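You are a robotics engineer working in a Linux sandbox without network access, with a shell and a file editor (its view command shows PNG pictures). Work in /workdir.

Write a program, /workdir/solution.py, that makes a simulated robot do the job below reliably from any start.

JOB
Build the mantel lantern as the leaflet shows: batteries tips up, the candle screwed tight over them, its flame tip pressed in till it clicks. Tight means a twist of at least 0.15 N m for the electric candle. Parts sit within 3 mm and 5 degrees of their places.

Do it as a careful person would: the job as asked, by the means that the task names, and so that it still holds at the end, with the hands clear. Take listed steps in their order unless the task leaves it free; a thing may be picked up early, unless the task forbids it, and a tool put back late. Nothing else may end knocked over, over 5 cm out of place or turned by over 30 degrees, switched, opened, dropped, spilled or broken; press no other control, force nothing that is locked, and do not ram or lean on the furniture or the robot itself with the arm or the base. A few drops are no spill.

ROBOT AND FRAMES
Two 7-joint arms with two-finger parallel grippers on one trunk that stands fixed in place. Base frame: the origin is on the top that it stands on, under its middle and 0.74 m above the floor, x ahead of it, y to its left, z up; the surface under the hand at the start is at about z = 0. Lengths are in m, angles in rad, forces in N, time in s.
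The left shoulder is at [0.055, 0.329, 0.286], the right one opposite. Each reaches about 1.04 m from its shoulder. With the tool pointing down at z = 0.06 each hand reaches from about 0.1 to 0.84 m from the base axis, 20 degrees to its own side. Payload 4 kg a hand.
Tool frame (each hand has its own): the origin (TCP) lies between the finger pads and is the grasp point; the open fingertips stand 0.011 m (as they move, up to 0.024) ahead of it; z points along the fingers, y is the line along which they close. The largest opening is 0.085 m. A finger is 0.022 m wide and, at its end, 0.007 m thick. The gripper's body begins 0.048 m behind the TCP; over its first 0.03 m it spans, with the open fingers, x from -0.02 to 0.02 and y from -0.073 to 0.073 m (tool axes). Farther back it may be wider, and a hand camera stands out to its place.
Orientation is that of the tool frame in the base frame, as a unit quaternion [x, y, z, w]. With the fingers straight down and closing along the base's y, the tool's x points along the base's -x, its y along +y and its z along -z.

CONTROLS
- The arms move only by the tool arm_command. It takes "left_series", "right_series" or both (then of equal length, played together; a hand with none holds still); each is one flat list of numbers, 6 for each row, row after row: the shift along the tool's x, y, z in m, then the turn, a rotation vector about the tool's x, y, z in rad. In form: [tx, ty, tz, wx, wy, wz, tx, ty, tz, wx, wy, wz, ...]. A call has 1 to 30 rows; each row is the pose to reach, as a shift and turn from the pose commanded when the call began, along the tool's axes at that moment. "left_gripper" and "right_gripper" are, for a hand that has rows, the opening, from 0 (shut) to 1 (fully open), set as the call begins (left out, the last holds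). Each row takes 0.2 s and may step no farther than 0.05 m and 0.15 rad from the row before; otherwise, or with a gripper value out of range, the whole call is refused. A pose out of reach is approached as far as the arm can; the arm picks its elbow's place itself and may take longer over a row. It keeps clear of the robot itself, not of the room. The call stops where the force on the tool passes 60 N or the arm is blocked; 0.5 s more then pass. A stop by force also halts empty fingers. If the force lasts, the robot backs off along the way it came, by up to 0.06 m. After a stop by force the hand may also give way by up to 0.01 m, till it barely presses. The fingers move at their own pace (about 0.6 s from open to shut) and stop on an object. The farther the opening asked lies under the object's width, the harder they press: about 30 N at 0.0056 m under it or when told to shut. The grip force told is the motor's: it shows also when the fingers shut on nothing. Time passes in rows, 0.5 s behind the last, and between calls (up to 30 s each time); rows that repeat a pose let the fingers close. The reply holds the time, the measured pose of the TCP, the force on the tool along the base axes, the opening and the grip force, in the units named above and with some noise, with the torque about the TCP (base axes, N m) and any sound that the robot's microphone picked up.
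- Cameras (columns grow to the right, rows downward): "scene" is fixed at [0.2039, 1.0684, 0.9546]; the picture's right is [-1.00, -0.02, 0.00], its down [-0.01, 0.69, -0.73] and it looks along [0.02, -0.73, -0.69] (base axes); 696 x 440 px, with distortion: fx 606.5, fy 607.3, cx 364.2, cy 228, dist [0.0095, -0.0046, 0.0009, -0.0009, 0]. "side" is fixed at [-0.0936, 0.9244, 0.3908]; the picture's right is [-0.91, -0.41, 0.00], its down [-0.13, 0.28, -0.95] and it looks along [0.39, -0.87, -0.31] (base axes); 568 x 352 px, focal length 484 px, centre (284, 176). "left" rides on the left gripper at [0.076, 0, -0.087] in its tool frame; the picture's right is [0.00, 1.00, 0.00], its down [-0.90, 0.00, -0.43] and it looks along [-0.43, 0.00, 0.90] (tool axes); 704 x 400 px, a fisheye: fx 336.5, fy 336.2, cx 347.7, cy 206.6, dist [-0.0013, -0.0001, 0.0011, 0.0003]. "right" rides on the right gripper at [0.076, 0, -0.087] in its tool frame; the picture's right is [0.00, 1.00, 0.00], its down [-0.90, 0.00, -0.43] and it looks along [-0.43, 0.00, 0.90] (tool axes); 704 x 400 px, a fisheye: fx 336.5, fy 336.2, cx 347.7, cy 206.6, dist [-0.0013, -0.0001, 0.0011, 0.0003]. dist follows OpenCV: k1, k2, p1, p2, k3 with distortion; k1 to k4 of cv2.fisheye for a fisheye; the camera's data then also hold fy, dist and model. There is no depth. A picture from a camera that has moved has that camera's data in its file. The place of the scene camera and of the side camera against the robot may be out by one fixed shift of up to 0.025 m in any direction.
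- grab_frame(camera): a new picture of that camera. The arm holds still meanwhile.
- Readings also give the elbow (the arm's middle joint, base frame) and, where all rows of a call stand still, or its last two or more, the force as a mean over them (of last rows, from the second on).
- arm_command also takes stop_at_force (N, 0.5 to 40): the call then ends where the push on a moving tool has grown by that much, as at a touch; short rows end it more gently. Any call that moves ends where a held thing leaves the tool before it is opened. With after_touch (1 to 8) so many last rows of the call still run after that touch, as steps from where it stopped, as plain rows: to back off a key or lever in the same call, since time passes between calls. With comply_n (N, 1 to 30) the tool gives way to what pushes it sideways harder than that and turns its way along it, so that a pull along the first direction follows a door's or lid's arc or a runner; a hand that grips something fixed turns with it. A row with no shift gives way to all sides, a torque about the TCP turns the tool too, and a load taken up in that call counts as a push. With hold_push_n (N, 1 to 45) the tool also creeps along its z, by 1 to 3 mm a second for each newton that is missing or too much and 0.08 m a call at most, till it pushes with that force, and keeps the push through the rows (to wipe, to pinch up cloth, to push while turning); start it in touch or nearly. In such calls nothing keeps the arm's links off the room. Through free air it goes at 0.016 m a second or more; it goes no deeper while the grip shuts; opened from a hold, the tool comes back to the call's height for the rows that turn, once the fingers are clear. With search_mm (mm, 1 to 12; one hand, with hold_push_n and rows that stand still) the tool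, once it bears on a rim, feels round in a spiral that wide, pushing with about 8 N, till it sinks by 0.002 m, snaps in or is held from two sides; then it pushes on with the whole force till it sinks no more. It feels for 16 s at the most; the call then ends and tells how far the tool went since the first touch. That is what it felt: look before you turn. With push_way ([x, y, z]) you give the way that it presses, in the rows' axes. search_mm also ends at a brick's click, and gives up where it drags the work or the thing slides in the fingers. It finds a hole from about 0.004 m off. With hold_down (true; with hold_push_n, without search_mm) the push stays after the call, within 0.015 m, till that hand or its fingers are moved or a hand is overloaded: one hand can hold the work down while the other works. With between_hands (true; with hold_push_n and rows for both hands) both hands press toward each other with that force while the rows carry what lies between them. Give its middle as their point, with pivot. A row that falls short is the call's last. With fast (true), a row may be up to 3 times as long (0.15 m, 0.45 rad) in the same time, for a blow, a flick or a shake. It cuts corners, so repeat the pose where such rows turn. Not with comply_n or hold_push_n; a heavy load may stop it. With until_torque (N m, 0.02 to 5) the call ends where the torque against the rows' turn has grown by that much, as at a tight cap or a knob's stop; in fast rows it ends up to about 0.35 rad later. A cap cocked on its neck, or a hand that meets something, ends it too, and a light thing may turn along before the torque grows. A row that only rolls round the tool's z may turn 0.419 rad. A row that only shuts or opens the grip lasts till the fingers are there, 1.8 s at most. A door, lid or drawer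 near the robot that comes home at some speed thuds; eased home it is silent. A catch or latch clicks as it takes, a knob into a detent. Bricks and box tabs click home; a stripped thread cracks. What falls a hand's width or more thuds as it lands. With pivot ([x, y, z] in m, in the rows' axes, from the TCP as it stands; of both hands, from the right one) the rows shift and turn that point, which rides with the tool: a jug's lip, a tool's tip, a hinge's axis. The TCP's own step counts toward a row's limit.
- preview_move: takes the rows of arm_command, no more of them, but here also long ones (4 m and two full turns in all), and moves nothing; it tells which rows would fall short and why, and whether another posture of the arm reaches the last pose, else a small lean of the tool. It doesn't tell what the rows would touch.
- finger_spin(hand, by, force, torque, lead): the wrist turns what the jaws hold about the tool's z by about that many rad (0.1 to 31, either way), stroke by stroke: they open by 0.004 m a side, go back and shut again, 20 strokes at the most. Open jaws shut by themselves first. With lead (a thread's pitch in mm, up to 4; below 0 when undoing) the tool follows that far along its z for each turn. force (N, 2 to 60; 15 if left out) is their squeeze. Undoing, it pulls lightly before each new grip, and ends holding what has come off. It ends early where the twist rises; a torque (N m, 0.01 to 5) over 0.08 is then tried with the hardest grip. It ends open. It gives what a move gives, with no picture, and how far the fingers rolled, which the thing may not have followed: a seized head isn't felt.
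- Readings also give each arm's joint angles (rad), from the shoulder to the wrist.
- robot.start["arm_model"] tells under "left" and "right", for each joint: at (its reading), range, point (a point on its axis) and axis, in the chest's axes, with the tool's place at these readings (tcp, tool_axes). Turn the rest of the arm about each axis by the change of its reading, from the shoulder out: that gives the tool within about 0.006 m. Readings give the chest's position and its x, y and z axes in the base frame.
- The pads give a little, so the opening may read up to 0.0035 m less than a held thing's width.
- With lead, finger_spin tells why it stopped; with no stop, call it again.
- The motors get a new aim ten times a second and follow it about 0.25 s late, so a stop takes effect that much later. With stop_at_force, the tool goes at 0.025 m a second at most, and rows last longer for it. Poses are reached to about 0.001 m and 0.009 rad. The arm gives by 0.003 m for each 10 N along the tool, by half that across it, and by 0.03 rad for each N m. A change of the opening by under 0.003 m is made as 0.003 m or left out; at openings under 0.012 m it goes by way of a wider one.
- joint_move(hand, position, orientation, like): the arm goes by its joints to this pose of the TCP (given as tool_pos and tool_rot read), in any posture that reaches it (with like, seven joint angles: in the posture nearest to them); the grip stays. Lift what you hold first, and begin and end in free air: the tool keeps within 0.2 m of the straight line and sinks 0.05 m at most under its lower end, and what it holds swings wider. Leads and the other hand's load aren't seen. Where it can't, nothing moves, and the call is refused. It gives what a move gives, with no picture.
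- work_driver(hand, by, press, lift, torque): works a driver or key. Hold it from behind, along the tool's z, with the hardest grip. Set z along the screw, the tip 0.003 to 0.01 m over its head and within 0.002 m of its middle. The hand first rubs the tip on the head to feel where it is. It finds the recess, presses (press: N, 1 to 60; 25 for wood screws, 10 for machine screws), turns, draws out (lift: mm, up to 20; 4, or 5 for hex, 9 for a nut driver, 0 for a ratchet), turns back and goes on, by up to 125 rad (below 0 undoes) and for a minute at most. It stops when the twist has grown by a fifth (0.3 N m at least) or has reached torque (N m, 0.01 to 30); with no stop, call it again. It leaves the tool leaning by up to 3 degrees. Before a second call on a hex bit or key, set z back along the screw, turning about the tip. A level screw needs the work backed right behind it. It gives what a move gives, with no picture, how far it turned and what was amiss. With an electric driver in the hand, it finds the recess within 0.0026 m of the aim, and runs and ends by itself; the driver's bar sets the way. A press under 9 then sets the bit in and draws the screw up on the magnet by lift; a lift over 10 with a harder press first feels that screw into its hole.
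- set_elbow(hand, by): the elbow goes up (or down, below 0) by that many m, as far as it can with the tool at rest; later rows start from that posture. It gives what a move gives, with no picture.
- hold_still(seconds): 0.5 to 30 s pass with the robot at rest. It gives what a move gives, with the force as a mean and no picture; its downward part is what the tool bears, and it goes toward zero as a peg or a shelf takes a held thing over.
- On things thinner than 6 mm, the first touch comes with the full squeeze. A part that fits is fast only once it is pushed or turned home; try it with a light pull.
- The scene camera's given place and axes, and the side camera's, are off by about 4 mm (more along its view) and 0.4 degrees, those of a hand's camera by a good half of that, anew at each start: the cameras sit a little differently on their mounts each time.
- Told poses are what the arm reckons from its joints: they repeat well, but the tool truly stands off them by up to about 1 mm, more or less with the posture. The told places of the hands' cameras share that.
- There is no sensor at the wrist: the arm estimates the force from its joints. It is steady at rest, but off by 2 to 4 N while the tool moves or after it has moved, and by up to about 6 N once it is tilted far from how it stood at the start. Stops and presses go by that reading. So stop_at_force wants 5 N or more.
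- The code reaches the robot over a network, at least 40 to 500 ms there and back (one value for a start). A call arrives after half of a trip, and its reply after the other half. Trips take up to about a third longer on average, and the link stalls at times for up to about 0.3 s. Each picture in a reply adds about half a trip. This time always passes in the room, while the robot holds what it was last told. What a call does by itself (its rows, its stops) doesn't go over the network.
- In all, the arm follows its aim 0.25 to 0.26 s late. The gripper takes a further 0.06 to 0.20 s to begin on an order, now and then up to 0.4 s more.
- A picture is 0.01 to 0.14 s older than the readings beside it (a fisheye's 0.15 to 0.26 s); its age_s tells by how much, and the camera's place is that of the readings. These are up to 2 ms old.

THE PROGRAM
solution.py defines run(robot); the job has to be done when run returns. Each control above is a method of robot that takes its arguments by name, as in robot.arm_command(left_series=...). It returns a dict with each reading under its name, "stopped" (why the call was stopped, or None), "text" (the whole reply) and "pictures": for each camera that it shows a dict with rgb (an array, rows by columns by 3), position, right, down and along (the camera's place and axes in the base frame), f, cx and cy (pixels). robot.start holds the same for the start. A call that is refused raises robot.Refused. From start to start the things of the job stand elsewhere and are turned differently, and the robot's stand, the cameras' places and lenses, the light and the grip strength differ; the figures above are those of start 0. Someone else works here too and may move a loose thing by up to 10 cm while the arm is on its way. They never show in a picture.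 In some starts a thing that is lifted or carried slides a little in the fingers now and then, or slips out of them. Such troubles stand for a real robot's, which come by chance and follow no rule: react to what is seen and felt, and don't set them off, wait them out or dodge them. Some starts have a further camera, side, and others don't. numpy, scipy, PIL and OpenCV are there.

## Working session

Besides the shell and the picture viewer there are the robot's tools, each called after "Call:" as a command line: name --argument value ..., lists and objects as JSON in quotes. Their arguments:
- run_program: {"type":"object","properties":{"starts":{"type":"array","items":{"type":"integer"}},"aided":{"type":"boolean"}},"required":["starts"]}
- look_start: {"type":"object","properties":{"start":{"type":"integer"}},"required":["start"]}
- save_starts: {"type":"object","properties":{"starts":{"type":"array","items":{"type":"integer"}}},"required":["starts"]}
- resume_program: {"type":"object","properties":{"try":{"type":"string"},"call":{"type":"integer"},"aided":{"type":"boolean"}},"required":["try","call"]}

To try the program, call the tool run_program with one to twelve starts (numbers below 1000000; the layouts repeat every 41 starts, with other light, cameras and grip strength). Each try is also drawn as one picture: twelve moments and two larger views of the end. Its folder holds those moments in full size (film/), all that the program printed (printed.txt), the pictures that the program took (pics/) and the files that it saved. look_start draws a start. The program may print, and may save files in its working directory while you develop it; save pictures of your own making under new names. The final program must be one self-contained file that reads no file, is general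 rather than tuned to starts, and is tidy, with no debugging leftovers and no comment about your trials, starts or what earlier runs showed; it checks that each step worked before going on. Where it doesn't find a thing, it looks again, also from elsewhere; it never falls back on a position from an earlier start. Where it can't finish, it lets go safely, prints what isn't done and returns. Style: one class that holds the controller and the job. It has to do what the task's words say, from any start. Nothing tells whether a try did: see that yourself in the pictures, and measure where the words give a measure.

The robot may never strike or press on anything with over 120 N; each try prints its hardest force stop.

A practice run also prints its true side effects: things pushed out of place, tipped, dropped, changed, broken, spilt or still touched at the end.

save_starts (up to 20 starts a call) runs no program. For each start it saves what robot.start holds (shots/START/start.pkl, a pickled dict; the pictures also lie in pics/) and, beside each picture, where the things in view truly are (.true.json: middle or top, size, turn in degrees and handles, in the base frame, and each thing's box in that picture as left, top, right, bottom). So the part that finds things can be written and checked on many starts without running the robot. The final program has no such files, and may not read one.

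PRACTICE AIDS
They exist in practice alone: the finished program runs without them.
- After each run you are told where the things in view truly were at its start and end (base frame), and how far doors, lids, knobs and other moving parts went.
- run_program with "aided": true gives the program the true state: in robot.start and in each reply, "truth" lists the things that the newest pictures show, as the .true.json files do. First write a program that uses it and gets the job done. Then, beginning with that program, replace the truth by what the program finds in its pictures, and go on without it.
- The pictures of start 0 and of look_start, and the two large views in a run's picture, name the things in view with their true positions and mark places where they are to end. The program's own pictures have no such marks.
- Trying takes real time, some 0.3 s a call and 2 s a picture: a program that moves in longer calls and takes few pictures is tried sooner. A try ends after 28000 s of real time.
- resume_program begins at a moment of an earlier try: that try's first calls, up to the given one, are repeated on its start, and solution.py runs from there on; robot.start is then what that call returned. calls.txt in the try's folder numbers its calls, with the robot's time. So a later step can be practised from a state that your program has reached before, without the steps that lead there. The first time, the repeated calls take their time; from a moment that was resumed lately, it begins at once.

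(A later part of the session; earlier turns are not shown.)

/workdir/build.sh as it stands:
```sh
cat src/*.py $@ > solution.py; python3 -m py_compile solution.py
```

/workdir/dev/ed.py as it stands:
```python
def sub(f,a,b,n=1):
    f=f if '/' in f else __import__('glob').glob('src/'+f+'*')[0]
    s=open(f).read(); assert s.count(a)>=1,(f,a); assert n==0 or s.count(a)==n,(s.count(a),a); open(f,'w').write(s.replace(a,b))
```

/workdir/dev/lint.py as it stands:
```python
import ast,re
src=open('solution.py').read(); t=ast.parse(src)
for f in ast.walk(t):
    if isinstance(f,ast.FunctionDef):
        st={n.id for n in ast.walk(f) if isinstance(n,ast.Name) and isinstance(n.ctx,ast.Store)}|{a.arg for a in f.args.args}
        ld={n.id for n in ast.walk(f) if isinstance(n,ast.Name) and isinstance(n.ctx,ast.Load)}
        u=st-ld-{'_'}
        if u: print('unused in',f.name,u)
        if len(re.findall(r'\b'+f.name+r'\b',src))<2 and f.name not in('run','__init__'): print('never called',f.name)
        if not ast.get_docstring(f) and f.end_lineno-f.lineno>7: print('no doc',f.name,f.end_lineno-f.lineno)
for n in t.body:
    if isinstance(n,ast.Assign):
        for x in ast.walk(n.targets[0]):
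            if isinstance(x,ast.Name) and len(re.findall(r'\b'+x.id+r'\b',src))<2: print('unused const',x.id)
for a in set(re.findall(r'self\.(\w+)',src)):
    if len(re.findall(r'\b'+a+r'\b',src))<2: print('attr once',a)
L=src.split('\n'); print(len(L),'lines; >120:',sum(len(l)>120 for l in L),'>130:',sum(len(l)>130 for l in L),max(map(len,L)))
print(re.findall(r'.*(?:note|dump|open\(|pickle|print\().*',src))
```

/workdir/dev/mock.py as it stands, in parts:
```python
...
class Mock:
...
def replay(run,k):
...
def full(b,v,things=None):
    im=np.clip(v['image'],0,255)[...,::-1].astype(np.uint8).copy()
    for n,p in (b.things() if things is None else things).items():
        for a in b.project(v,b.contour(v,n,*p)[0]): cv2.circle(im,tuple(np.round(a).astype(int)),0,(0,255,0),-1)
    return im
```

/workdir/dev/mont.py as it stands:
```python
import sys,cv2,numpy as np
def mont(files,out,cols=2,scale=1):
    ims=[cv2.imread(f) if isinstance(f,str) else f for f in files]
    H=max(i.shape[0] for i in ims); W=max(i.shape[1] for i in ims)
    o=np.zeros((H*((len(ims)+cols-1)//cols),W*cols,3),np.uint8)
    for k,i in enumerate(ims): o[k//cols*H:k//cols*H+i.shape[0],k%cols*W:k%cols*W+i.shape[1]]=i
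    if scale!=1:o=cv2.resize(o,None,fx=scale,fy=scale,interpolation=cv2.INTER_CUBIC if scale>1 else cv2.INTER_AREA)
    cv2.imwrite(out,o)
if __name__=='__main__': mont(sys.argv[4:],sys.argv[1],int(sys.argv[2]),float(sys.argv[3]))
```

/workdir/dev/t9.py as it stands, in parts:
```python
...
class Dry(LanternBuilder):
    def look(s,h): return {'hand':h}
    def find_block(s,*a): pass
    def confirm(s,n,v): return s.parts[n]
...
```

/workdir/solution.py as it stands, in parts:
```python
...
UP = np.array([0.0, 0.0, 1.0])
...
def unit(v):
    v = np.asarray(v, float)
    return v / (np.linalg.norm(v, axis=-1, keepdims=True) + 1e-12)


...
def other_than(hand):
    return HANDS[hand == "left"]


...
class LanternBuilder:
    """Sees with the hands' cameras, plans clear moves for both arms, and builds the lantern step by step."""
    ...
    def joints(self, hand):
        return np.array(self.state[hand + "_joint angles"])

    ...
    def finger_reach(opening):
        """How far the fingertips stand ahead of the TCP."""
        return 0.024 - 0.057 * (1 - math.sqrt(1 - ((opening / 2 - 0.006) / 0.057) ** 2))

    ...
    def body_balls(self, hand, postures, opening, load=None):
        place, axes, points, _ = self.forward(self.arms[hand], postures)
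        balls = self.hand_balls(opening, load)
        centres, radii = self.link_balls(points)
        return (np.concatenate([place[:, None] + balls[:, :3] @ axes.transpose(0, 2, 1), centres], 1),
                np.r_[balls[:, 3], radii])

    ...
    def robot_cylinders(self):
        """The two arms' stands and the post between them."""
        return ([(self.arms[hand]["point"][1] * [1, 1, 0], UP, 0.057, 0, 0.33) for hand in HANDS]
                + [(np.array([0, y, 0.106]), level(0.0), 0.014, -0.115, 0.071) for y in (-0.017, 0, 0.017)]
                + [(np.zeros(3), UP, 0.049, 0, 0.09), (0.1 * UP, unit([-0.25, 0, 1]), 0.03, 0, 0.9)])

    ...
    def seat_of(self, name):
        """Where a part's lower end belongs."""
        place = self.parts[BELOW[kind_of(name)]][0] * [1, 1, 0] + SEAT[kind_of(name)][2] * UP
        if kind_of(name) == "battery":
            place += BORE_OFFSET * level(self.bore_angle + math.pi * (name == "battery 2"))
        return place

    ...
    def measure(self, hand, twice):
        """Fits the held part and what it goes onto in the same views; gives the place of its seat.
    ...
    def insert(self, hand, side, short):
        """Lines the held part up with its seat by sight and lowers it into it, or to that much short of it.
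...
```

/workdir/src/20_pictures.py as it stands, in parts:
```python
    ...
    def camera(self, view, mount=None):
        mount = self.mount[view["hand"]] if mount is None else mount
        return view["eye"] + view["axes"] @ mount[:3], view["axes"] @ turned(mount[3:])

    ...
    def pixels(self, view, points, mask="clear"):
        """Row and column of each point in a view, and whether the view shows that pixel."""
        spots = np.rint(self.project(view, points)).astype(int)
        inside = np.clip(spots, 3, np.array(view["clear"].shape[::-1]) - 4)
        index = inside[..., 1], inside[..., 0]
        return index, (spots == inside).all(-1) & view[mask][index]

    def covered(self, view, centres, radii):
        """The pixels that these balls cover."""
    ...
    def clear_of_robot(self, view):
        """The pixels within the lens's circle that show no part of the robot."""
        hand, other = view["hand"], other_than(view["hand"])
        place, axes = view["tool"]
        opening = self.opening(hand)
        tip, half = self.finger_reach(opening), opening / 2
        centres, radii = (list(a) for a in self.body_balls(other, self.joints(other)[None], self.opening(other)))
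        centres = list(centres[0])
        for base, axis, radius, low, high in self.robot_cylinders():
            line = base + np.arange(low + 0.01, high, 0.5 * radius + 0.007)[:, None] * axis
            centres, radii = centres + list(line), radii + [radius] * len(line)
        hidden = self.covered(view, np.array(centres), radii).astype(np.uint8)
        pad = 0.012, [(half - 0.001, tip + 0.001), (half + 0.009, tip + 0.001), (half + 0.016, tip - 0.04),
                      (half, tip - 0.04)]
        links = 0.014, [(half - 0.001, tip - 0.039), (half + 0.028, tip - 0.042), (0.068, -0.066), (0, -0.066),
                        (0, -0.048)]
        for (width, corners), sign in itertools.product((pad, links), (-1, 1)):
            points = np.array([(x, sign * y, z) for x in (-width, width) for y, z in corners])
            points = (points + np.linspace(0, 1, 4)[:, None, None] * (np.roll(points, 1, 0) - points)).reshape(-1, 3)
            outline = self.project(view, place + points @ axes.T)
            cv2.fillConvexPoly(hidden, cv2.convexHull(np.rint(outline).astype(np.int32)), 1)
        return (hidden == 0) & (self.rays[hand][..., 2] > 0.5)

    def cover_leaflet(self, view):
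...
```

```bash
cd /workdir && sed -i "s/    def find_block(s,\*a): pass/    def find_block(s,*a): pass\n    def best_views(s,*a): return [1]/" dev/t9.py; for r in 040_start177 040_start192; do grep -B6 "inspect battery 2" runs/$r/log.txt | grep -e view -e inspect | cut -c1-120; done; echo; grep -v -e register -e 'block 0' runs/040_start192/log.txt | sed -n '/plan flame/,/plan chimney/p' | cut -c1-150 | head -n 70; echo; grep -v -e 'block 0' runs/040_start148/log.txt | grep -B14 -A22 "does not stand" | cut -c1-150
```

```text
[211] view 31 right
[212] view 32 left
[212] inspect battery 2 [-0.0004 -0.     -0.0003] [-0.006  -0.0015  1.    ] 0.7695 0.7712
[285] view 36 left
[286] view 37 right
[286] inspect battery 2 [ 0.0007  0.     -0.0005] [-0.0056 -0.0016  1.    ] 0.7284 0.7242

[462] plan flame 5.2398 left [ 0.9976  0.     -0.0698] [-0. -0. -1.]
[475] view 50 left
[475] refit flame [ 0.2573 -0.2006  0.0072  0.4171 -0.9089  0.    ] 0.742 1.01
[478] view 51 left
[478] refit flame [ 0.2577 -0.2006  0.0072  0.4125 -0.911   0.    ] 0.7185 1.0044
[483] grasp [ 0.0005 -0.0002 -0.0015]
[504] watcher right [ 0.2046 -0.0548  0.1566] 1.8934 0.125 -0.9877 0.0
[505] view 52 right
[506] view 53 left
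[506] measure flame [-0.0001 -0.0005  0.0001] [ 0.9959  0.006  -0.0897] 0.7579 0.7563 [ 0.2162 -0.3479  0.02  ] 0.7522
[512] lower flame 0.1 [ 0.2157 -0.3471  0.0998] None [-3.6 -2.2  0.8]
[513] view 54 right
[514] view 55 left
[514] refit foot [ 0.2155 -0.3445  0.      0.      0.      1.    ] 0.5983 0.5001
[514] measure flame [-0.0008  0.0005 -0.0009] [ 0.9959  0.0019 -0.09  ] 0.7318 0.7329 [ 0.2158 -0.3474  0.02  ] 0.697
[520] lower flame 0.089 [ 0.2161 -0.3461  0.0961] stopped in row 7 (left hand): the force on the tool changed by as much as was asked; the commanded p
[522] view 56 right
[533] watcher right [-0.0548 -0.2046  0.1525] 1.8255 0.171 1.0 0.0
[534] view 57 right
[535] view 58 left
[535] refit foot [ 0.2159 -0.3443  0.0001  0.      0.      1.    ] 0.6086 0.6058
[535] measure flame [-0.0017  0.0009  0.0093] [ 0.9674 -0.0057 -0.253 ] 0.4337 0.6972 [ 0.2163 -0.3468  0.02  ] 0.649
[535] Setback: the flame does not sit in the fingers as it did
[552] watcher right [ 0.2046 -0.0548  0.1566] 2.0775 0.1235 -0.9877 0.0
[552] view 59 right
[554] view 60 left
[554] measure flame [ 0.0023 -0.0012 -0.0091] [ 0.9933 -0.0015 -0.1154] 0.5602 0.7806 [ 0.2159 -0.3474  0.02  ] 0.7245
[554] Setback: the flame does not sit in the fingers as it did
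[561] watcher right [ 0.2046 -0.0548  0.1566] 1.8522 0.1211 -0.9877 0.0
[562] view 61 right
[563] view 62 left
[563] measure flame [ 0.     -0.0002 -0.0003] [ 0.994   0.0053 -0.1092] 0.7318 0.7307 [ 0.216  -0.3474  0.02  ] 0.7256
[569] lower flame 0.1 [ 0.2161 -0.3473  0.1006] None [-1.5 -2.8  0.5]
[570] view 63 right
[572] view 64 left
[572] refit foot [ 0.215  -0.3445 -0.0001  0.      0.      1.    ] 0.5642 0.4895
[572] measure flame [-0.0002  0.0002 -0.0004] [ 0.9947  0.0036 -0.1023] 0.7278 0.7271 [ 0.2148 -0.3477  0.02  ] 0.6197
[578] lower flame 0.089 [ 0.2146 -0.3465  0.0982] stopped in row 8 (left hand): the force on the tool changed by as much as was asked; the commanded p
[580] view 65 right
[584] watcher right [-0.0715 -0.2669  0.18  ] 2.0649 0.2165 1.0 0.0
[585] view 66 right
[587] view 67 left
[587] refit foot [ 0.2161 -0.3441 -0.      0.      0.      1.    ] 0.6042 0.6319
[587] measure flame [-0.0028  0.0006  0.0089] [ 0.9631  0.0001 -0.269 ] 0.4544 0.6859 [ 0.216  -0.3474  0.02  ] 0.6517
[587] Setback: the flame does not sit in the fingers as it did
[597] watcher right [ 0.1808 -0.0484  0.2006] 2.3077 0.1093 -0.9877 0.0
[598] view 68 right
[600] view 69 left
[600] measure flame [-0.0003 -0.0011 -0.0048] [ 0.9946  0.0155 -0.1028] 0.6266 0.756 [ 0.2162 -0.3475  0.02  ] 0.7473
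[600] Setback: the flame does not sit in the fingers as it did
[607] watcher right [ 0.1808 -0.0484  0.2006] 2.0494 0.1125 -0.9876 0.0
[608] view 70 right
[609] view 71 left
[609] measure flame [ 0.0001  0.0001 -0.0001] [ 0.9949  0.0158 -0.0998] 0.7573 0.76 [ 0.2162 -0.3478  0.02  ] 0.7199
[615] lower flame 0.1 [ 0.2155 -0.3483  0.0995] None [-3.2 -2.3  1.1]
[616] view 72 right
[617] view 73 left
[617] refit foot [ 0.2159 -0.3451  0.0001  0.      0.      1.    ] 0.5789 0.3873
[617] measure flame [ 0.001   0.0006 -0.0009] [ 0.9964 -0.0039 -0.0845] 0.7431 0.7435 [ 0.216  -0.3485  0.02  ] 0.6679
[624] lower flame 0.089 [ 0.2159 -0.3488  0.0941] stopped in row 9 (left hand): the force on the tool changed by as much as was asked; the commanded p
[626] view 74 right
[637] watcher right [-0.0548 -0.2046  0.1531] 2.0933 0.1723 1.0 0.0
[638] view 75 right
[639] view 76 left
[639] refit foot [ 0.2161 -0.3446  0.0001  0.      0.      1.    ] 0.5977 0.6196
[639] measure flame [-0.001   0.0001  0.0004] [ 0.9964 -0.0001 -0.0853] 0.6385 0.6512 [ 0.2162 -0.3476  0.02  ] 0.643
[646] lower flame 0.089 [ 0.2158 -0.3482  0.0892] None [-1.4 -5.9  1.5]
[649] view 77 right
[651] view 78 left
[651] refit foot [ 0.2164 -0.3437 -0.      0.      0.      1.    ] 0.6324 0.5324

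[512] measure chimney [ 0.0002 -0.0007  0.0013] [ 0.2493  0.0032 -0.9684] 0.6091 0.6093 [0.599  0.0592 0.0001] 0.6532
[524] lower chimney 0.032 [0.5986 0.06   0.0319] None [ 1.8  0.5 -1.3]
[525] view 61 left
[526] view 62 right
[526] register foot left [ 0.0009 -0.0023 -0.    ] 0.6862 142
[526] register foot right [-0.0004  0.0004 -0.0001] 0.6296 90
[526] measure chimney [0.0004 0.0002 0.0008] [ 0.2487  0.0017 -0.9686] 0.6437 0.6437 [0.5988 0.059  0.0002] 0.6738
[533] lower chimney 0.021 [0.599  0.0592 0.0217] None [ 0.7  0.7 -0.1]
[534] lower chimney 0.017 [0.5993 0.0594 0.0188] None [0.4 0.1 2.2]
[538] view 63 left
[539] view 64 right
[539] register foot left [ 0.0012 -0.0023 -0.0001] 0.6968 142
[539] register foot right [-0.0027 -0.0014 -0.0002] 0.6599 77
[539] inspect chimney [ 0.0033  0.0026 -0.0009] [-0.0053 -0.0033  1.    ] 0.478 0.5832
[539] Setback: the chimney does not stand in its seat
[553] watcher left [-0.3559 -0.0954  0.2678] 4.6742 0.103 0.5 0.0
[554] view 65 left
[556] view 66 right
[556] register foot left [0.0042 0.0009 0.0001] 0.6865 145
[556] register foot right [0.0023 0.0019 0.    ] 0.671 123
[556] inspect chimney [ 0.0013  0.0001 -0.001 ] [-0.0069 -0.0006  1.    ] 0.6657 0.6648
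[556] plan roof 1.2955 left [ 0.  0. -1.] [ 0.9135 -0.4067  0.    ]
[567] view 67 left
[567] refit roof [ 0.5333 -0.0738 -0.      0.      0.      1.    ] 0.6661 0.9755
[572] view 68 left
[572] refit roof [ 0.5333 -0.0739 -0.      0.      0.      1.    ] 0.6101 0.8718
[577] grasp [ 0.0006 -0.      0.0004]
[589] watcher right [-0.1221 -0.2115  0.2718] 2.6987 0.1163 0.9272 0.0071
[590] view 69 right
[591] view 70 left
[591] register chimney right [-0.0014 -0.0017 -0.0001] 0.6863 200
[591] register chimney left [ 0.001  -0.0014  0.    ] 0.7124 116
[591] measure roof [ 0.0007 -0.0002 -0.0003] [-0.0096 -0.0007 -1.    ] 0.6779 0.6777 [0.5998 0.0578 0.02  ] 0.7052
[598] lower roof 0.159 [0.599  0.0577 0.1588] None [ 0.2  1.9 -1.3]
[599] view 71 right
[600] view 72 left
[600] register chimney right [-0.0019  0.0006 -0.    ] 0.6897 158
```

```bash
cd /workdir && python3 dev/zv.py 280 5 0.115 0.09 040_start192:54,55,56,57,58,59,60,65,66,67 | tail -n 3
```

```text
(no output)
```

View /workdir/v/a.png

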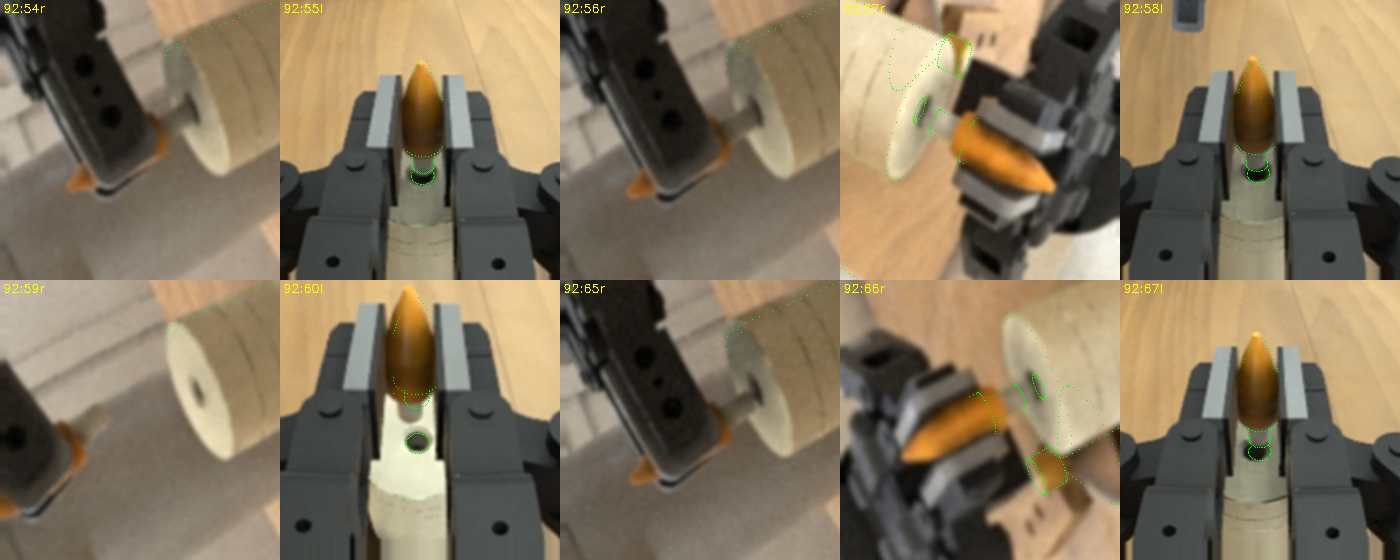

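```bash
cd /workdir && grep -n '"clear"\|"plain"\|covered(\|clear_of_robot' src/*.py | cut -c1-170; cat dev/t14.py
```

```text
src/20_pictures.py:29:        view["clear"] = view["plain"] = self.clear_of_robot(view)
src/20_pictures.py:30:        wood = view["clear"] & (tones[..., 1] > 0.1) & (tones[..., 2] < -0.22) & (tones[..., 0] > 3.9)
src/20_pictures.py:64:    def pixels(self, view, points, mask="clear"):
src/20_pictures.py:67:        inside = np.clip(spots, 3, np.array(view["clear"].shape[::-1]) - 4)
src/20_pictures.py:71:    def covered(self, view, centres, radii):
src/20_pictures.py:82:    def clear_of_robot(self, view):
src/20_pictures.py:93:        hidden = self.covered(view, np.array(centres), radii).astype(np.uint8)
src/20_pictures.py:112:        view["plain"] = view["clear"] & (np.where(slope < 0, far, 0).max(2) > np.where(slope > 0, far, 9).min(2))
src/20_pictures.py:121:            index, shown = self.pixels(view, points, "plain")
src/50_looking.py:43:            index, shown = self.pixels(view, points, "plain")
# inspect replay: python3 dev/t14.py kind [filter]
from mock import *
from solution import *
kind=sys.argv[1]
for run,ks,n in pickle.load(open(f'v/ev_{kind}inspect.pkl','rb')):
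    if len(sys.argv)>2 and not any(run.endswith(f) for f in sys.argv[2].split(',')): continue
    V=[]
    for k in ks[-2:]: b,v=replay(run,k); V.append(v)
    name=kind if kind!='battery' else 'battery 2' if 'battery 1' in b.seated and b.on_lantern(b.parts.get('battery 2',[None])[0]) else 'battery 1'
    q=list(V); b.look=lambda h:q.pop(0); L=[]; b.note=lambda *w:L.append(w)
    try: r=round((b.inspect(V[-1]['hand'],name)-SEAT[kind][2])*1000,1)
    except Setback as s: r=str(s)
    i=[w for w in L if w[0]=='inspect']
    print(run[1:].replace('_start','/'),ks[-1],*[round(w[1]*1000) for w in L if w[0]=='blue height'],r,*([np.round(i[0][2][:2]*1000,1),round(i[0][4],2),round(i[0][5],2)] if i and kind!='battery' else []),end='; ',flush=True)
```

```bash
cd /workdir && cp solution.py dev/old_solution.py && python3 - <<'E'
import sys; sys.path.insert(0,'dev')
from ed import sub
sub('20','''        view["clear"] = view["plain"] = self.clear_of_robot(view)
        wood = view["clear"] &''','''        view["range"] = self.free_range(view)
        view["plain"] = np.isinf(view["range"])
        wood = view["plain"] &''')
sub('20','''    def pixels(self, view, points, mask="clear"):
        """Row and column of each point in a view, and whether the view shows that pixel."""''','''    def pixels(self, view, points, plain=False):
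        """Row and column of each point in a view, and whether it shows; if asked, before a plain background."""''')
sub('20','''np.array(view["clear"].shape[::-1]) - 4)''','''np.array(view["plain"].shape[::-1]) - 4)''')
sub('20','''        return index, (spots == inside).all(-1) & view[mask][index]
''','''        shown = view["plain"][index] if plain else view["range"][index] > np.linalg.norm(points - view["eye"], axis=-1)
        return index, (spots == inside).all(-1) & shown
''')
s=open('src/20_pictures.py').read()
a=s.index('    def covered('); b=s.index('        pad = 0.012')
s=s[:a]+'''    def ball_range(self, view, centres, radii):
        """For each pixel, how far away the nearest of these balls is that covers it."""
        eye, axes = self.camera(view)
        local = (centres - eye) @ axes
        nearest = np.full(view["image"].shape[:2], np.inf)
        for way, far, radius in zip(unit(local).astype(np.float32), np.linalg.norm(local, axis=1), radii):
            if far > 1.05 * radius and way[2] > -0.2:
                cover = self.rays[view["hand"]] @ way > math.sqrt(1 - (radius / far) ** 2)
                nearest[cover] = np.minimum(nearest[cover], far)
        return nearest

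    def free_range(self, view):
        """How far each pixel sees: up to the robot's fixed members; not at all by its hands or off the lens's circle."""
        hand, other = view["hand"], other_than(view["hand"])
        place, axes = view["tool"]
        opening = self.opening(hand)
        tip, half = self.finger_reach(opening), opening / 2
        centres, radii = self.body_balls(other, self.joints(other)[None], self.opening(other))
        hidden = np.isfinite(self.ball_range(view, centres[0], radii)).astype(np.uint8)
'''+s[b:]
s=s.replace('''        return (hidden == 0) & (self.rays[hand][..., 2] > 0.5)
''','''        fixed = np.array([(*(base + along * axis), radius) for base, axis, radius, low, high in self.robot_cylinders()
                          for along in np.arange(low + 0.01, high, 0.5 * radius + 0.007)])
        clear = (hidden == 0) & (self.rays[hand][..., 2] > 0.5)
        return np.where(clear, self.ball_range(view, fixed[:, :3], fixed[:, 3]), 0)
''')
s=s.replace('''view["plain"] = view["clear"] & (np.where''','''view["plain"] &= (np.where''').replace('''&= (np.where(slope < 0, far, 0).max(2) > np.where(slope > 0, far, 9).min(2))''','''&= np.where(slope < 0, far, 0).max(2) > np.where(slope > 0, far, 9).min(2)''')
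s=s.replace('self.pixels(view, points, "plain")','self.pixels(view, points, plain=True)')
open('src/20_pictures.py','w').write(s)
sub('50','self.pixels(view, points, "plain")','self.pixels(view, points, plain=True)')
E
./build.sh; cat > dev/t36.py <<'E'
# measure replay, old against new, wherever the masks differ at the lantern
from mock import *
import solution, old_solution, re
from solution import *
O=old_solution.LanternBuilder(Mock(0))
for run in sorted(sum((glob.glob(f'runs/{a}*') for a in sys.argv[1:]),[])):
    run=run[5:]; ks=[]
    for l in open(f'runs/{run}/log.txt'):
        w=l.split()
        if w[1]=='view': ks.append(int(w[2])); twice=False
        if w[1]=='watcher': wk=len(ks)
        if w[1]=='measure':
            three=len(ks)-wk==2 and len(ks)>2 and last==len(ks)-3
            use=ks[-3:] if three else ks[-2:]
            V=[]
            for k in use: b,v=replay(run,k); V.append(v)
            hand=V[-1]['hand']; name=b.held[hand][0]; seat=b.seat_of(name); P=seat+np.linspace(0,.06,7)[:,None]*UP
            behind=np.mean([np.isfinite(v['range'][b.pixels(v,P)[0]])&b.pixels(v,P)[1] for v in V[:-1]])
            if behind>.2:
                q=list(V); b.look=lambda h:q.pop(0); b.post_watcher=lambda *a,**k:True; L=[]; b.note=lambda *w:L.append(w)
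                try: b.measure(hand,three)
                except Setback as e: pass
                m=[w for w in L if w[0]=='measure']
                print(run[2:],use[-1],name,'b%.1f'%behind,'3' if three else '','\n  old',re.sub(r'\s+',' ',l[l.index(' [')+1:])[:110])
                if m: print('  new',re.sub(r'\s+',' ',' '.join(str(np.round(x,4)) for x in m[0][2:]))[:110],flush=True)
        if w[1] in('measure','inspect'): last=len(ks)
E
python3 dev/t36.py 040_start192 | head -n 75
```

```text
Traceback (most recent call last):
  File "/workdir/dev/t36.py", line 13, in <module>
    three=len(ks)-wk==2 and len(ks)>2 and last==len(ks)-3
                                          ^^^^
NameError: name 'last' is not defined. Did you mean: 'list'?
```

```bash
cd /workdir; cat dev/t36.py; python3 dev/lint.py | tail -n 20; wc -l src/*.py; diff <(cat src/*.py) dev/good_040.py | head -150
```

```text
# measure replay, old against new, wherever the masks differ at the lantern
from mock import *
import solution, old_solution, re
from solution import *
O=old_solution.LanternBuilder(Mock(0))
for run in sorted(sum((glob.glob(f'runs/{a}*') for a in sys.argv[1:]),[])):
    run=run[5:]; ks=[]
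    for l in open(f'runs/{run}/log.txt'):
        w=l.split()
        if w[1]=='view': ks.append(int(w[2])); twice=False
        if w[1]=='watcher': wk=len(ks)
        if w[1]=='measure':
            three=len(ks)-wk==2 and len(ks)>2 and last==len(ks)-3
            use=ks[-3:] if three else ks[-2:]
            V=[]
            for k in use: b,v=replay(run,k); V.append(v)
            hand=V[-1]['hand']; name=b.held[hand][0]; seat=b.seat_of(name); P=seat+np.linspace(0,.06,7)[:,None]*UP
            behind=np.mean([np.isfinite(v['range'][b.pixels(v,P)[0]])&b.pixels(v,P)[1] for v in V[:-1]])
            if behind>.2:
                q=list(V); b.look=lambda h:q.pop(0); b.post_watcher=lambda *a,**k:True; L=[]; b.note=lambda *w:L.append(w)
                try: b.measure(hand,three)
                except Setback as e: pass
                m=[w for w in L if w[0]=='measure']
                print(run[2:],use[-1],name,'b%.1f'%behind,'3' if three else '','\n  old',re.sub(r'\s+',' ',l[l.index(' [')+1:])[:110])
                if m: print('  new',re.sub(r'\s+',' ',' '.join(str(np.round(x,4)) for x in m[0][2:]))[:110],flush=True)
        if w[1] in('measure','inspect'): last=len(ks)
no doc __init__ 18
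1798 lines; >120: 6 >130: 3 224
['    def note(self, *words):', '        print(f"[{self.state[\'time\']:.0f}]", *(np.round(np.hstack(w), 4) if isinstance(w, (tuple, np.ndarray)) else round(float(w), 4) if isinstance(w, (float, np.floating)) else w for w in words), file=open("log.txt", "a"))', '    def dump(self, view):', '        import pickle', '        pickle.dump(keep, open(f"view_{self.views:03d}.pkl", "wb"))', '        self.note("view", self.views, view["hand"])', '            self.note("!!", control, reply.get("heard"), reply.get("stopped"))', '                self.note("refused", hand, splits, start, end, place[0], place[-1], str(refusal))', '        self.dump(view)', '        self.note("block", score, place, angle)', '        self.note("refit", name, pose, strength, likeness)', '        self.note("plan", name, plan[0], *([plan[1], plan[2][2], plan[3]] if len(plan) > 1 else []))', '                self.note("watcher", other, way[k], costs[k], gap[k], unit(way[k] * [1, 1, 0]) @ wished, hindrance[k])', '                    self.note("gone", name)', '            self.note("which bore", first, second)', '        self.note("calibrated", hand, self.mount[hand], pose, np.array(strengths))', '        self.note("bores", math.degrees(self.bore_angle))', '            self.note("register", name, view["hand"], pose[0] - self.parts[name][0], strength, len(self.contour(view, name, *pose)[0]))', '        self.note("measure", name, (base - before[0]) @ axes, axis @ axes, *(fit[1][1] for fit in fits), under[0], fits[0][0][1])', '            self.note("blue height", assumed[0][2])', '        self.note("inspect", name, pose[0] - self.seat_of(name), pose[1], near[1][1], far[1][1])', '        self.note("grasp", self.pose(hand)[0] - place)', '        self.note("lower", name, height, self.things()[name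][0], reply["stopped"], np.array(self.state[hand + "_force"]))', '        self.note("put down", name, cost, base, axis)', '        self.note("spin", reply["fingers rolled"], reply["strokes"], self.pose(hand)[0], self.joints(hand)[6])', '            self.note("press", past, self.pose(hand)[0] - home, self.state[hand + "_force"], reply.get("heard"))', '                print("Setback:", setback)', '                self.note("Setback:", setback)', '            print("The lantern is built.")', '            print(f"Not done: {\', \'.join(left)} ({setback}).")', '            print(f"The hands are not clear ({setback}).")']
   130 src/00_head.py
   322 src/10_motion.py
   269 src/20_pictures.py
   242 src/30_fitting.py
   268 src/40_planning.py
   243 src/50_looking.py
   207 src/60_handling.py
   116 src/70_job.py
  1797 total
481,483c481,482
<         view["range"] = self.free_range(view)
<         view["plain"] = np.isinf(view["range"])
<         wood = view["plain"] & (tones[..., 1] > 0.1) & (tones[..., 2] < -0.22) & (tones[..., 0] > 3.9)
---
>         view["clear"] = view["plain"] = self.clear_of_robot(view)
>         wood = view["clear"] & (tones[..., 1] > 0.1) & (tones[..., 2] < -0.22) & (tones[..., 0] > 3.9)
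517,518c516,517
<     def pixels(self, view, points, plain=False):
<         """Row and column of each point in a view, and whether it shows; if asked, before a plain background."""
---
>     def pixels(self, view, points, mask="clear"):
>         """Row and column of each point in a view, and whether the view shows that pixel."""
520c519
<         inside = np.clip(spots, 3, np.array(view["plain"].shape[::-1]) - 4)
---
>         inside = np.clip(spots, 3, np.array(view["clear"].shape[::-1]) - 4)
522,523c521
<         shown = view["plain"][index] if plain else view["range"][index] > np.linalg.norm(points - view["eye"], axis=-1)
<         return index, (spots == inside).all(-1) & shown
---
>         return index, (spots == inside).all(-1) & view[mask][index]
525,526c523,524
<     def ball_range(self, view, centres, radii):
<         """For each pixel, how far away the nearest of these balls is that covers it."""
---
>     def covered(self, view, centres, radii):
>         """The pixels that these balls cover."""
529,530c527,529
<         nearest = np.full(view["image"].shape[:2], np.inf)
<         for way, far, radius in zip(unit(local).astype(np.float32), np.linalg.norm(local, axis=1), radii):
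---
>         distance = np.linalg.norm(local, axis=1)
>         cover = np.zeros(view["image"].shape[:2], bool)
>         for way, far, radius in zip(unit(local).astype(np.float32), distance, radii):
532,534c531,532
<                 cover = self.rays[view["hand"]] @ way > math.sqrt(1 - (radius / far) ** 2)
<                 nearest[cover] = np.minimum(nearest[cover], far)
<         return nearest
---
>                 cover |= self.rays[view["hand"]] @ way > math.sqrt(1 - (radius / far) ** 2)
>         return cover
536,537c534,535
<     def free_range(self, view):
<         """How far each pixel sees: up to the robot's fixed members; not at all by its hands or off the lens's circle."""
---
>     def clear_of_robot(self, view):
>         """The pixels within the lens's circle that show no part of the robot."""
542,543c540,545
<         centres, radii = self.body_balls(other, self.joints(other)[None], self.opening(other))
<         hidden = np.isfinite(self.ball_range(view, centres[0], radii)).astype(np.uint8)
---
>         centres, radii = (list(a) for a in self.body_balls(other, self.joints(other)[None], self.opening(other)))
>         centres = list(centres[0])
>         for base, axis, radius, low, high in self.robot_cylinders():
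>             line = base + np.arange(low + 0.01, high, 0.5 * radius + 0.007)[:, None] * axis
>             centres, radii = centres + list(line), radii + [radius] * len(line)
>         hidden = self.covered(view, np.array(centres), radii).astype(np.uint8)
553,556c555
<         fixed = np.array([(*(base + along * axis), radius) for base, axis, radius, low, high in self.robot_cylinders()
<                           for along in np.arange(low + 0.01, high, 0.5 * radius + 0.007)])
<         clear = (hidden == 0) & (self.rays[hand][..., 2] > 0.5)
<         return np.where(clear, self.ball_range(view, fixed[:, :3], fixed[:, 3]), 0)
---
>         return (hidden == 0) & (self.rays[hand][..., 2] > 0.5)
565c564
<         view["plain"] &= np.where(slope < 0, far, 0).max(2) > np.where(slope > 0, far, 9).min(2)
---
>         view["plain"] = view["clear"] & (np.where(slope < 0, far, 0).max(2) > np.where(slope > 0, far, 9).min(2))
574c573
<             index, shown = self.pixels(view, points, plain=True)
---
>             index, shown = self.pixels(view, points, "plain")
1274c1273
<             index, shown = self.pixels(view, points, plain=True)
---
>             index, shown = self.pixels(view, points, "plain")
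```

```bash
cd /workdir; sed -i 's/    run=run\[5:\]; ks=\[\]/    run=run[5:]; ks=[]; last=wk=-9/' dev/t36.py; ./build.sh; timeout 500 python3 dev/t36.py 040_start192 2>&1 | tail -n 50 | cut -c1-160
```

```text
0_start192 53 flame b0.9  
  old [-0.0001 -0.0005 0.0001] [ 0.9959 0.006 -0.0897] 0.7579 0.7563 [ 0.2162 -0.3479 0.02 ] 0.7522 
  new [-0.001 -0.0003 0.0009] [ 0.9967 -0.0005 -0.0817] 0.6151 0.6291 [ 0.2162 -0.3476 0.02 ] 0.7224
0_start192 55 flame b0.6  
  old [-0.0008 0.0005 -0.0009] [ 0.9959 0.0019 -0.09 ] 0.7318 0.7329 [ 0.2158 -0.3474 0.02 ] 0.697 
  new [-0.0016 0.0006 -0.0004] [ 0.9963 0.0008 -0.0856] 0.5962 0.5884 [ 0.2158 -0.347 0.02 ] 0.6818
0_start192 58 flame b0.3 3 
  old [-0.0017 0.0009 0.0093] [ 0.9674 -0.0057 -0.253 ] 0.4337 0.6972 [ 0.2163 -0.3468 0.02 ] 0.649 
  new [-0.0026 -0.0003 0.0006] [ 0.9997 0.0056 -0.0223] 0.4485 0.6386 [ 0.2165 -0.3469 0.02 ] 0.6491
0_start192 60 flame b0.9  
  old [ 0.0023 -0.0012 -0.0091] [ 0.9933 -0.0015 -0.1154] 0.5602 0.7806 [ 0.2159 -0.3474 0.02 ] 0.7245 
  new [-0.0004 -0.0013 -0.0067] [ 0.9954 0.0057 -0.0959] 0.3999 0.6803 [ 0.216 -0.3474 0.02 ] 0.7181
0_start192 62 flame b0.9  
  old [ 0. -0.0002 -0.0003] [ 0.994 0.0053 -0.1092] 0.7318 0.7307 [ 0.216 -0.3474 0.02 ] 0.7256 
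  new [-0.0033 -0.0002 0.0021] [ 0.9985 0.0064 -0.0552] 0.5918 0.6252 [ 0.216 -0.3471 0.02 ] 0.7118
0_start192 64 flame b0.7  
  old [-0.0002 0.0002 -0.0004] [ 0.9947 0.0036 -0.1023] 0.7278 0.7271 [ 0.2148 -0.3477 0.02 ] 0.6197 
  new [-0.0035 0.0003 0.0024] [ 0.9991 0.0008 -0.0423] 0.5802 0.6495 [ 0.2148 -0.3475 0.02 ] 0.6428
0_start192 67 flame b0.3 3 
  old [-0.0028 0.0006 0.0089] [ 0.9631 0.0001 -0.269 ] 0.4544 0.6859 [ 0.216 -0.3474 0.02 ] 0.6517 
  new [-0.0043 0.0001 0.0028] [ 0.9991 0.0074 -0.0419] 0.4037 0.5646 0.5756 [ 0.216 -0.3475 0.02 ] 0.6512
0_start192 69 flame b0.9  
  old [-0.0003 -0.0011 -0.0048] [ 0.9946 0.0155 -0.1028] 0.6266 0.756 [ 0.2162 -0.3475 0.02 ] 0.7473 
  new [ 0.0008 -0.001 -0.006 ] [ 0.9935 0.0117 -0.1132] 0.4796 0.6551 [ 0.2161 -0.3475 0.02 ] 0.7752
0_start192 71 flame b0.9  
  old [ 0.0001 0.0001 -0.0001] [ 0.9949 0.0158 -0.0998] 0.7573 0.76 [ 0.2162 -0.3478 0.02 ] 0.7199 
  new [ 0.0001 0.0002 -0.0006] [ 0.9962 0.0101 -0.0871] 0.6523 0.6582 [ 0.216 -0.3477 0.02 ] 0.7602
0_start192 73 flame b0.7  
  old [ 0.001 0.0006 -0.0009] [ 0.9964 -0.0039 -0.0845] 0.7431 0.7435 [ 0.216 -0.3485 0.02 ] 0.6679 
  new [-0.0003 0.0003 -0.0001] [ 0.9967 0.0087 -0.0803] 0.6703 0.6745 [ 0.2161 -0.3483 0.02 ] 0.704
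0_start192 76 flame b0.4 3 
  old [-0.001 0.0001 0.0004] [ 0.9964 -0.0001 -0.0853] 0.6385 0.6512 [ 0.2162 -0.3476 0.02 ] 0.643 
  new [-0.0014 -0.0001 -0.0004] [ 0.9958 0.0014 -0.0913] 0.6429 0.6506 [ 0.2161 -0.348 0.02 ] 0.6746
```

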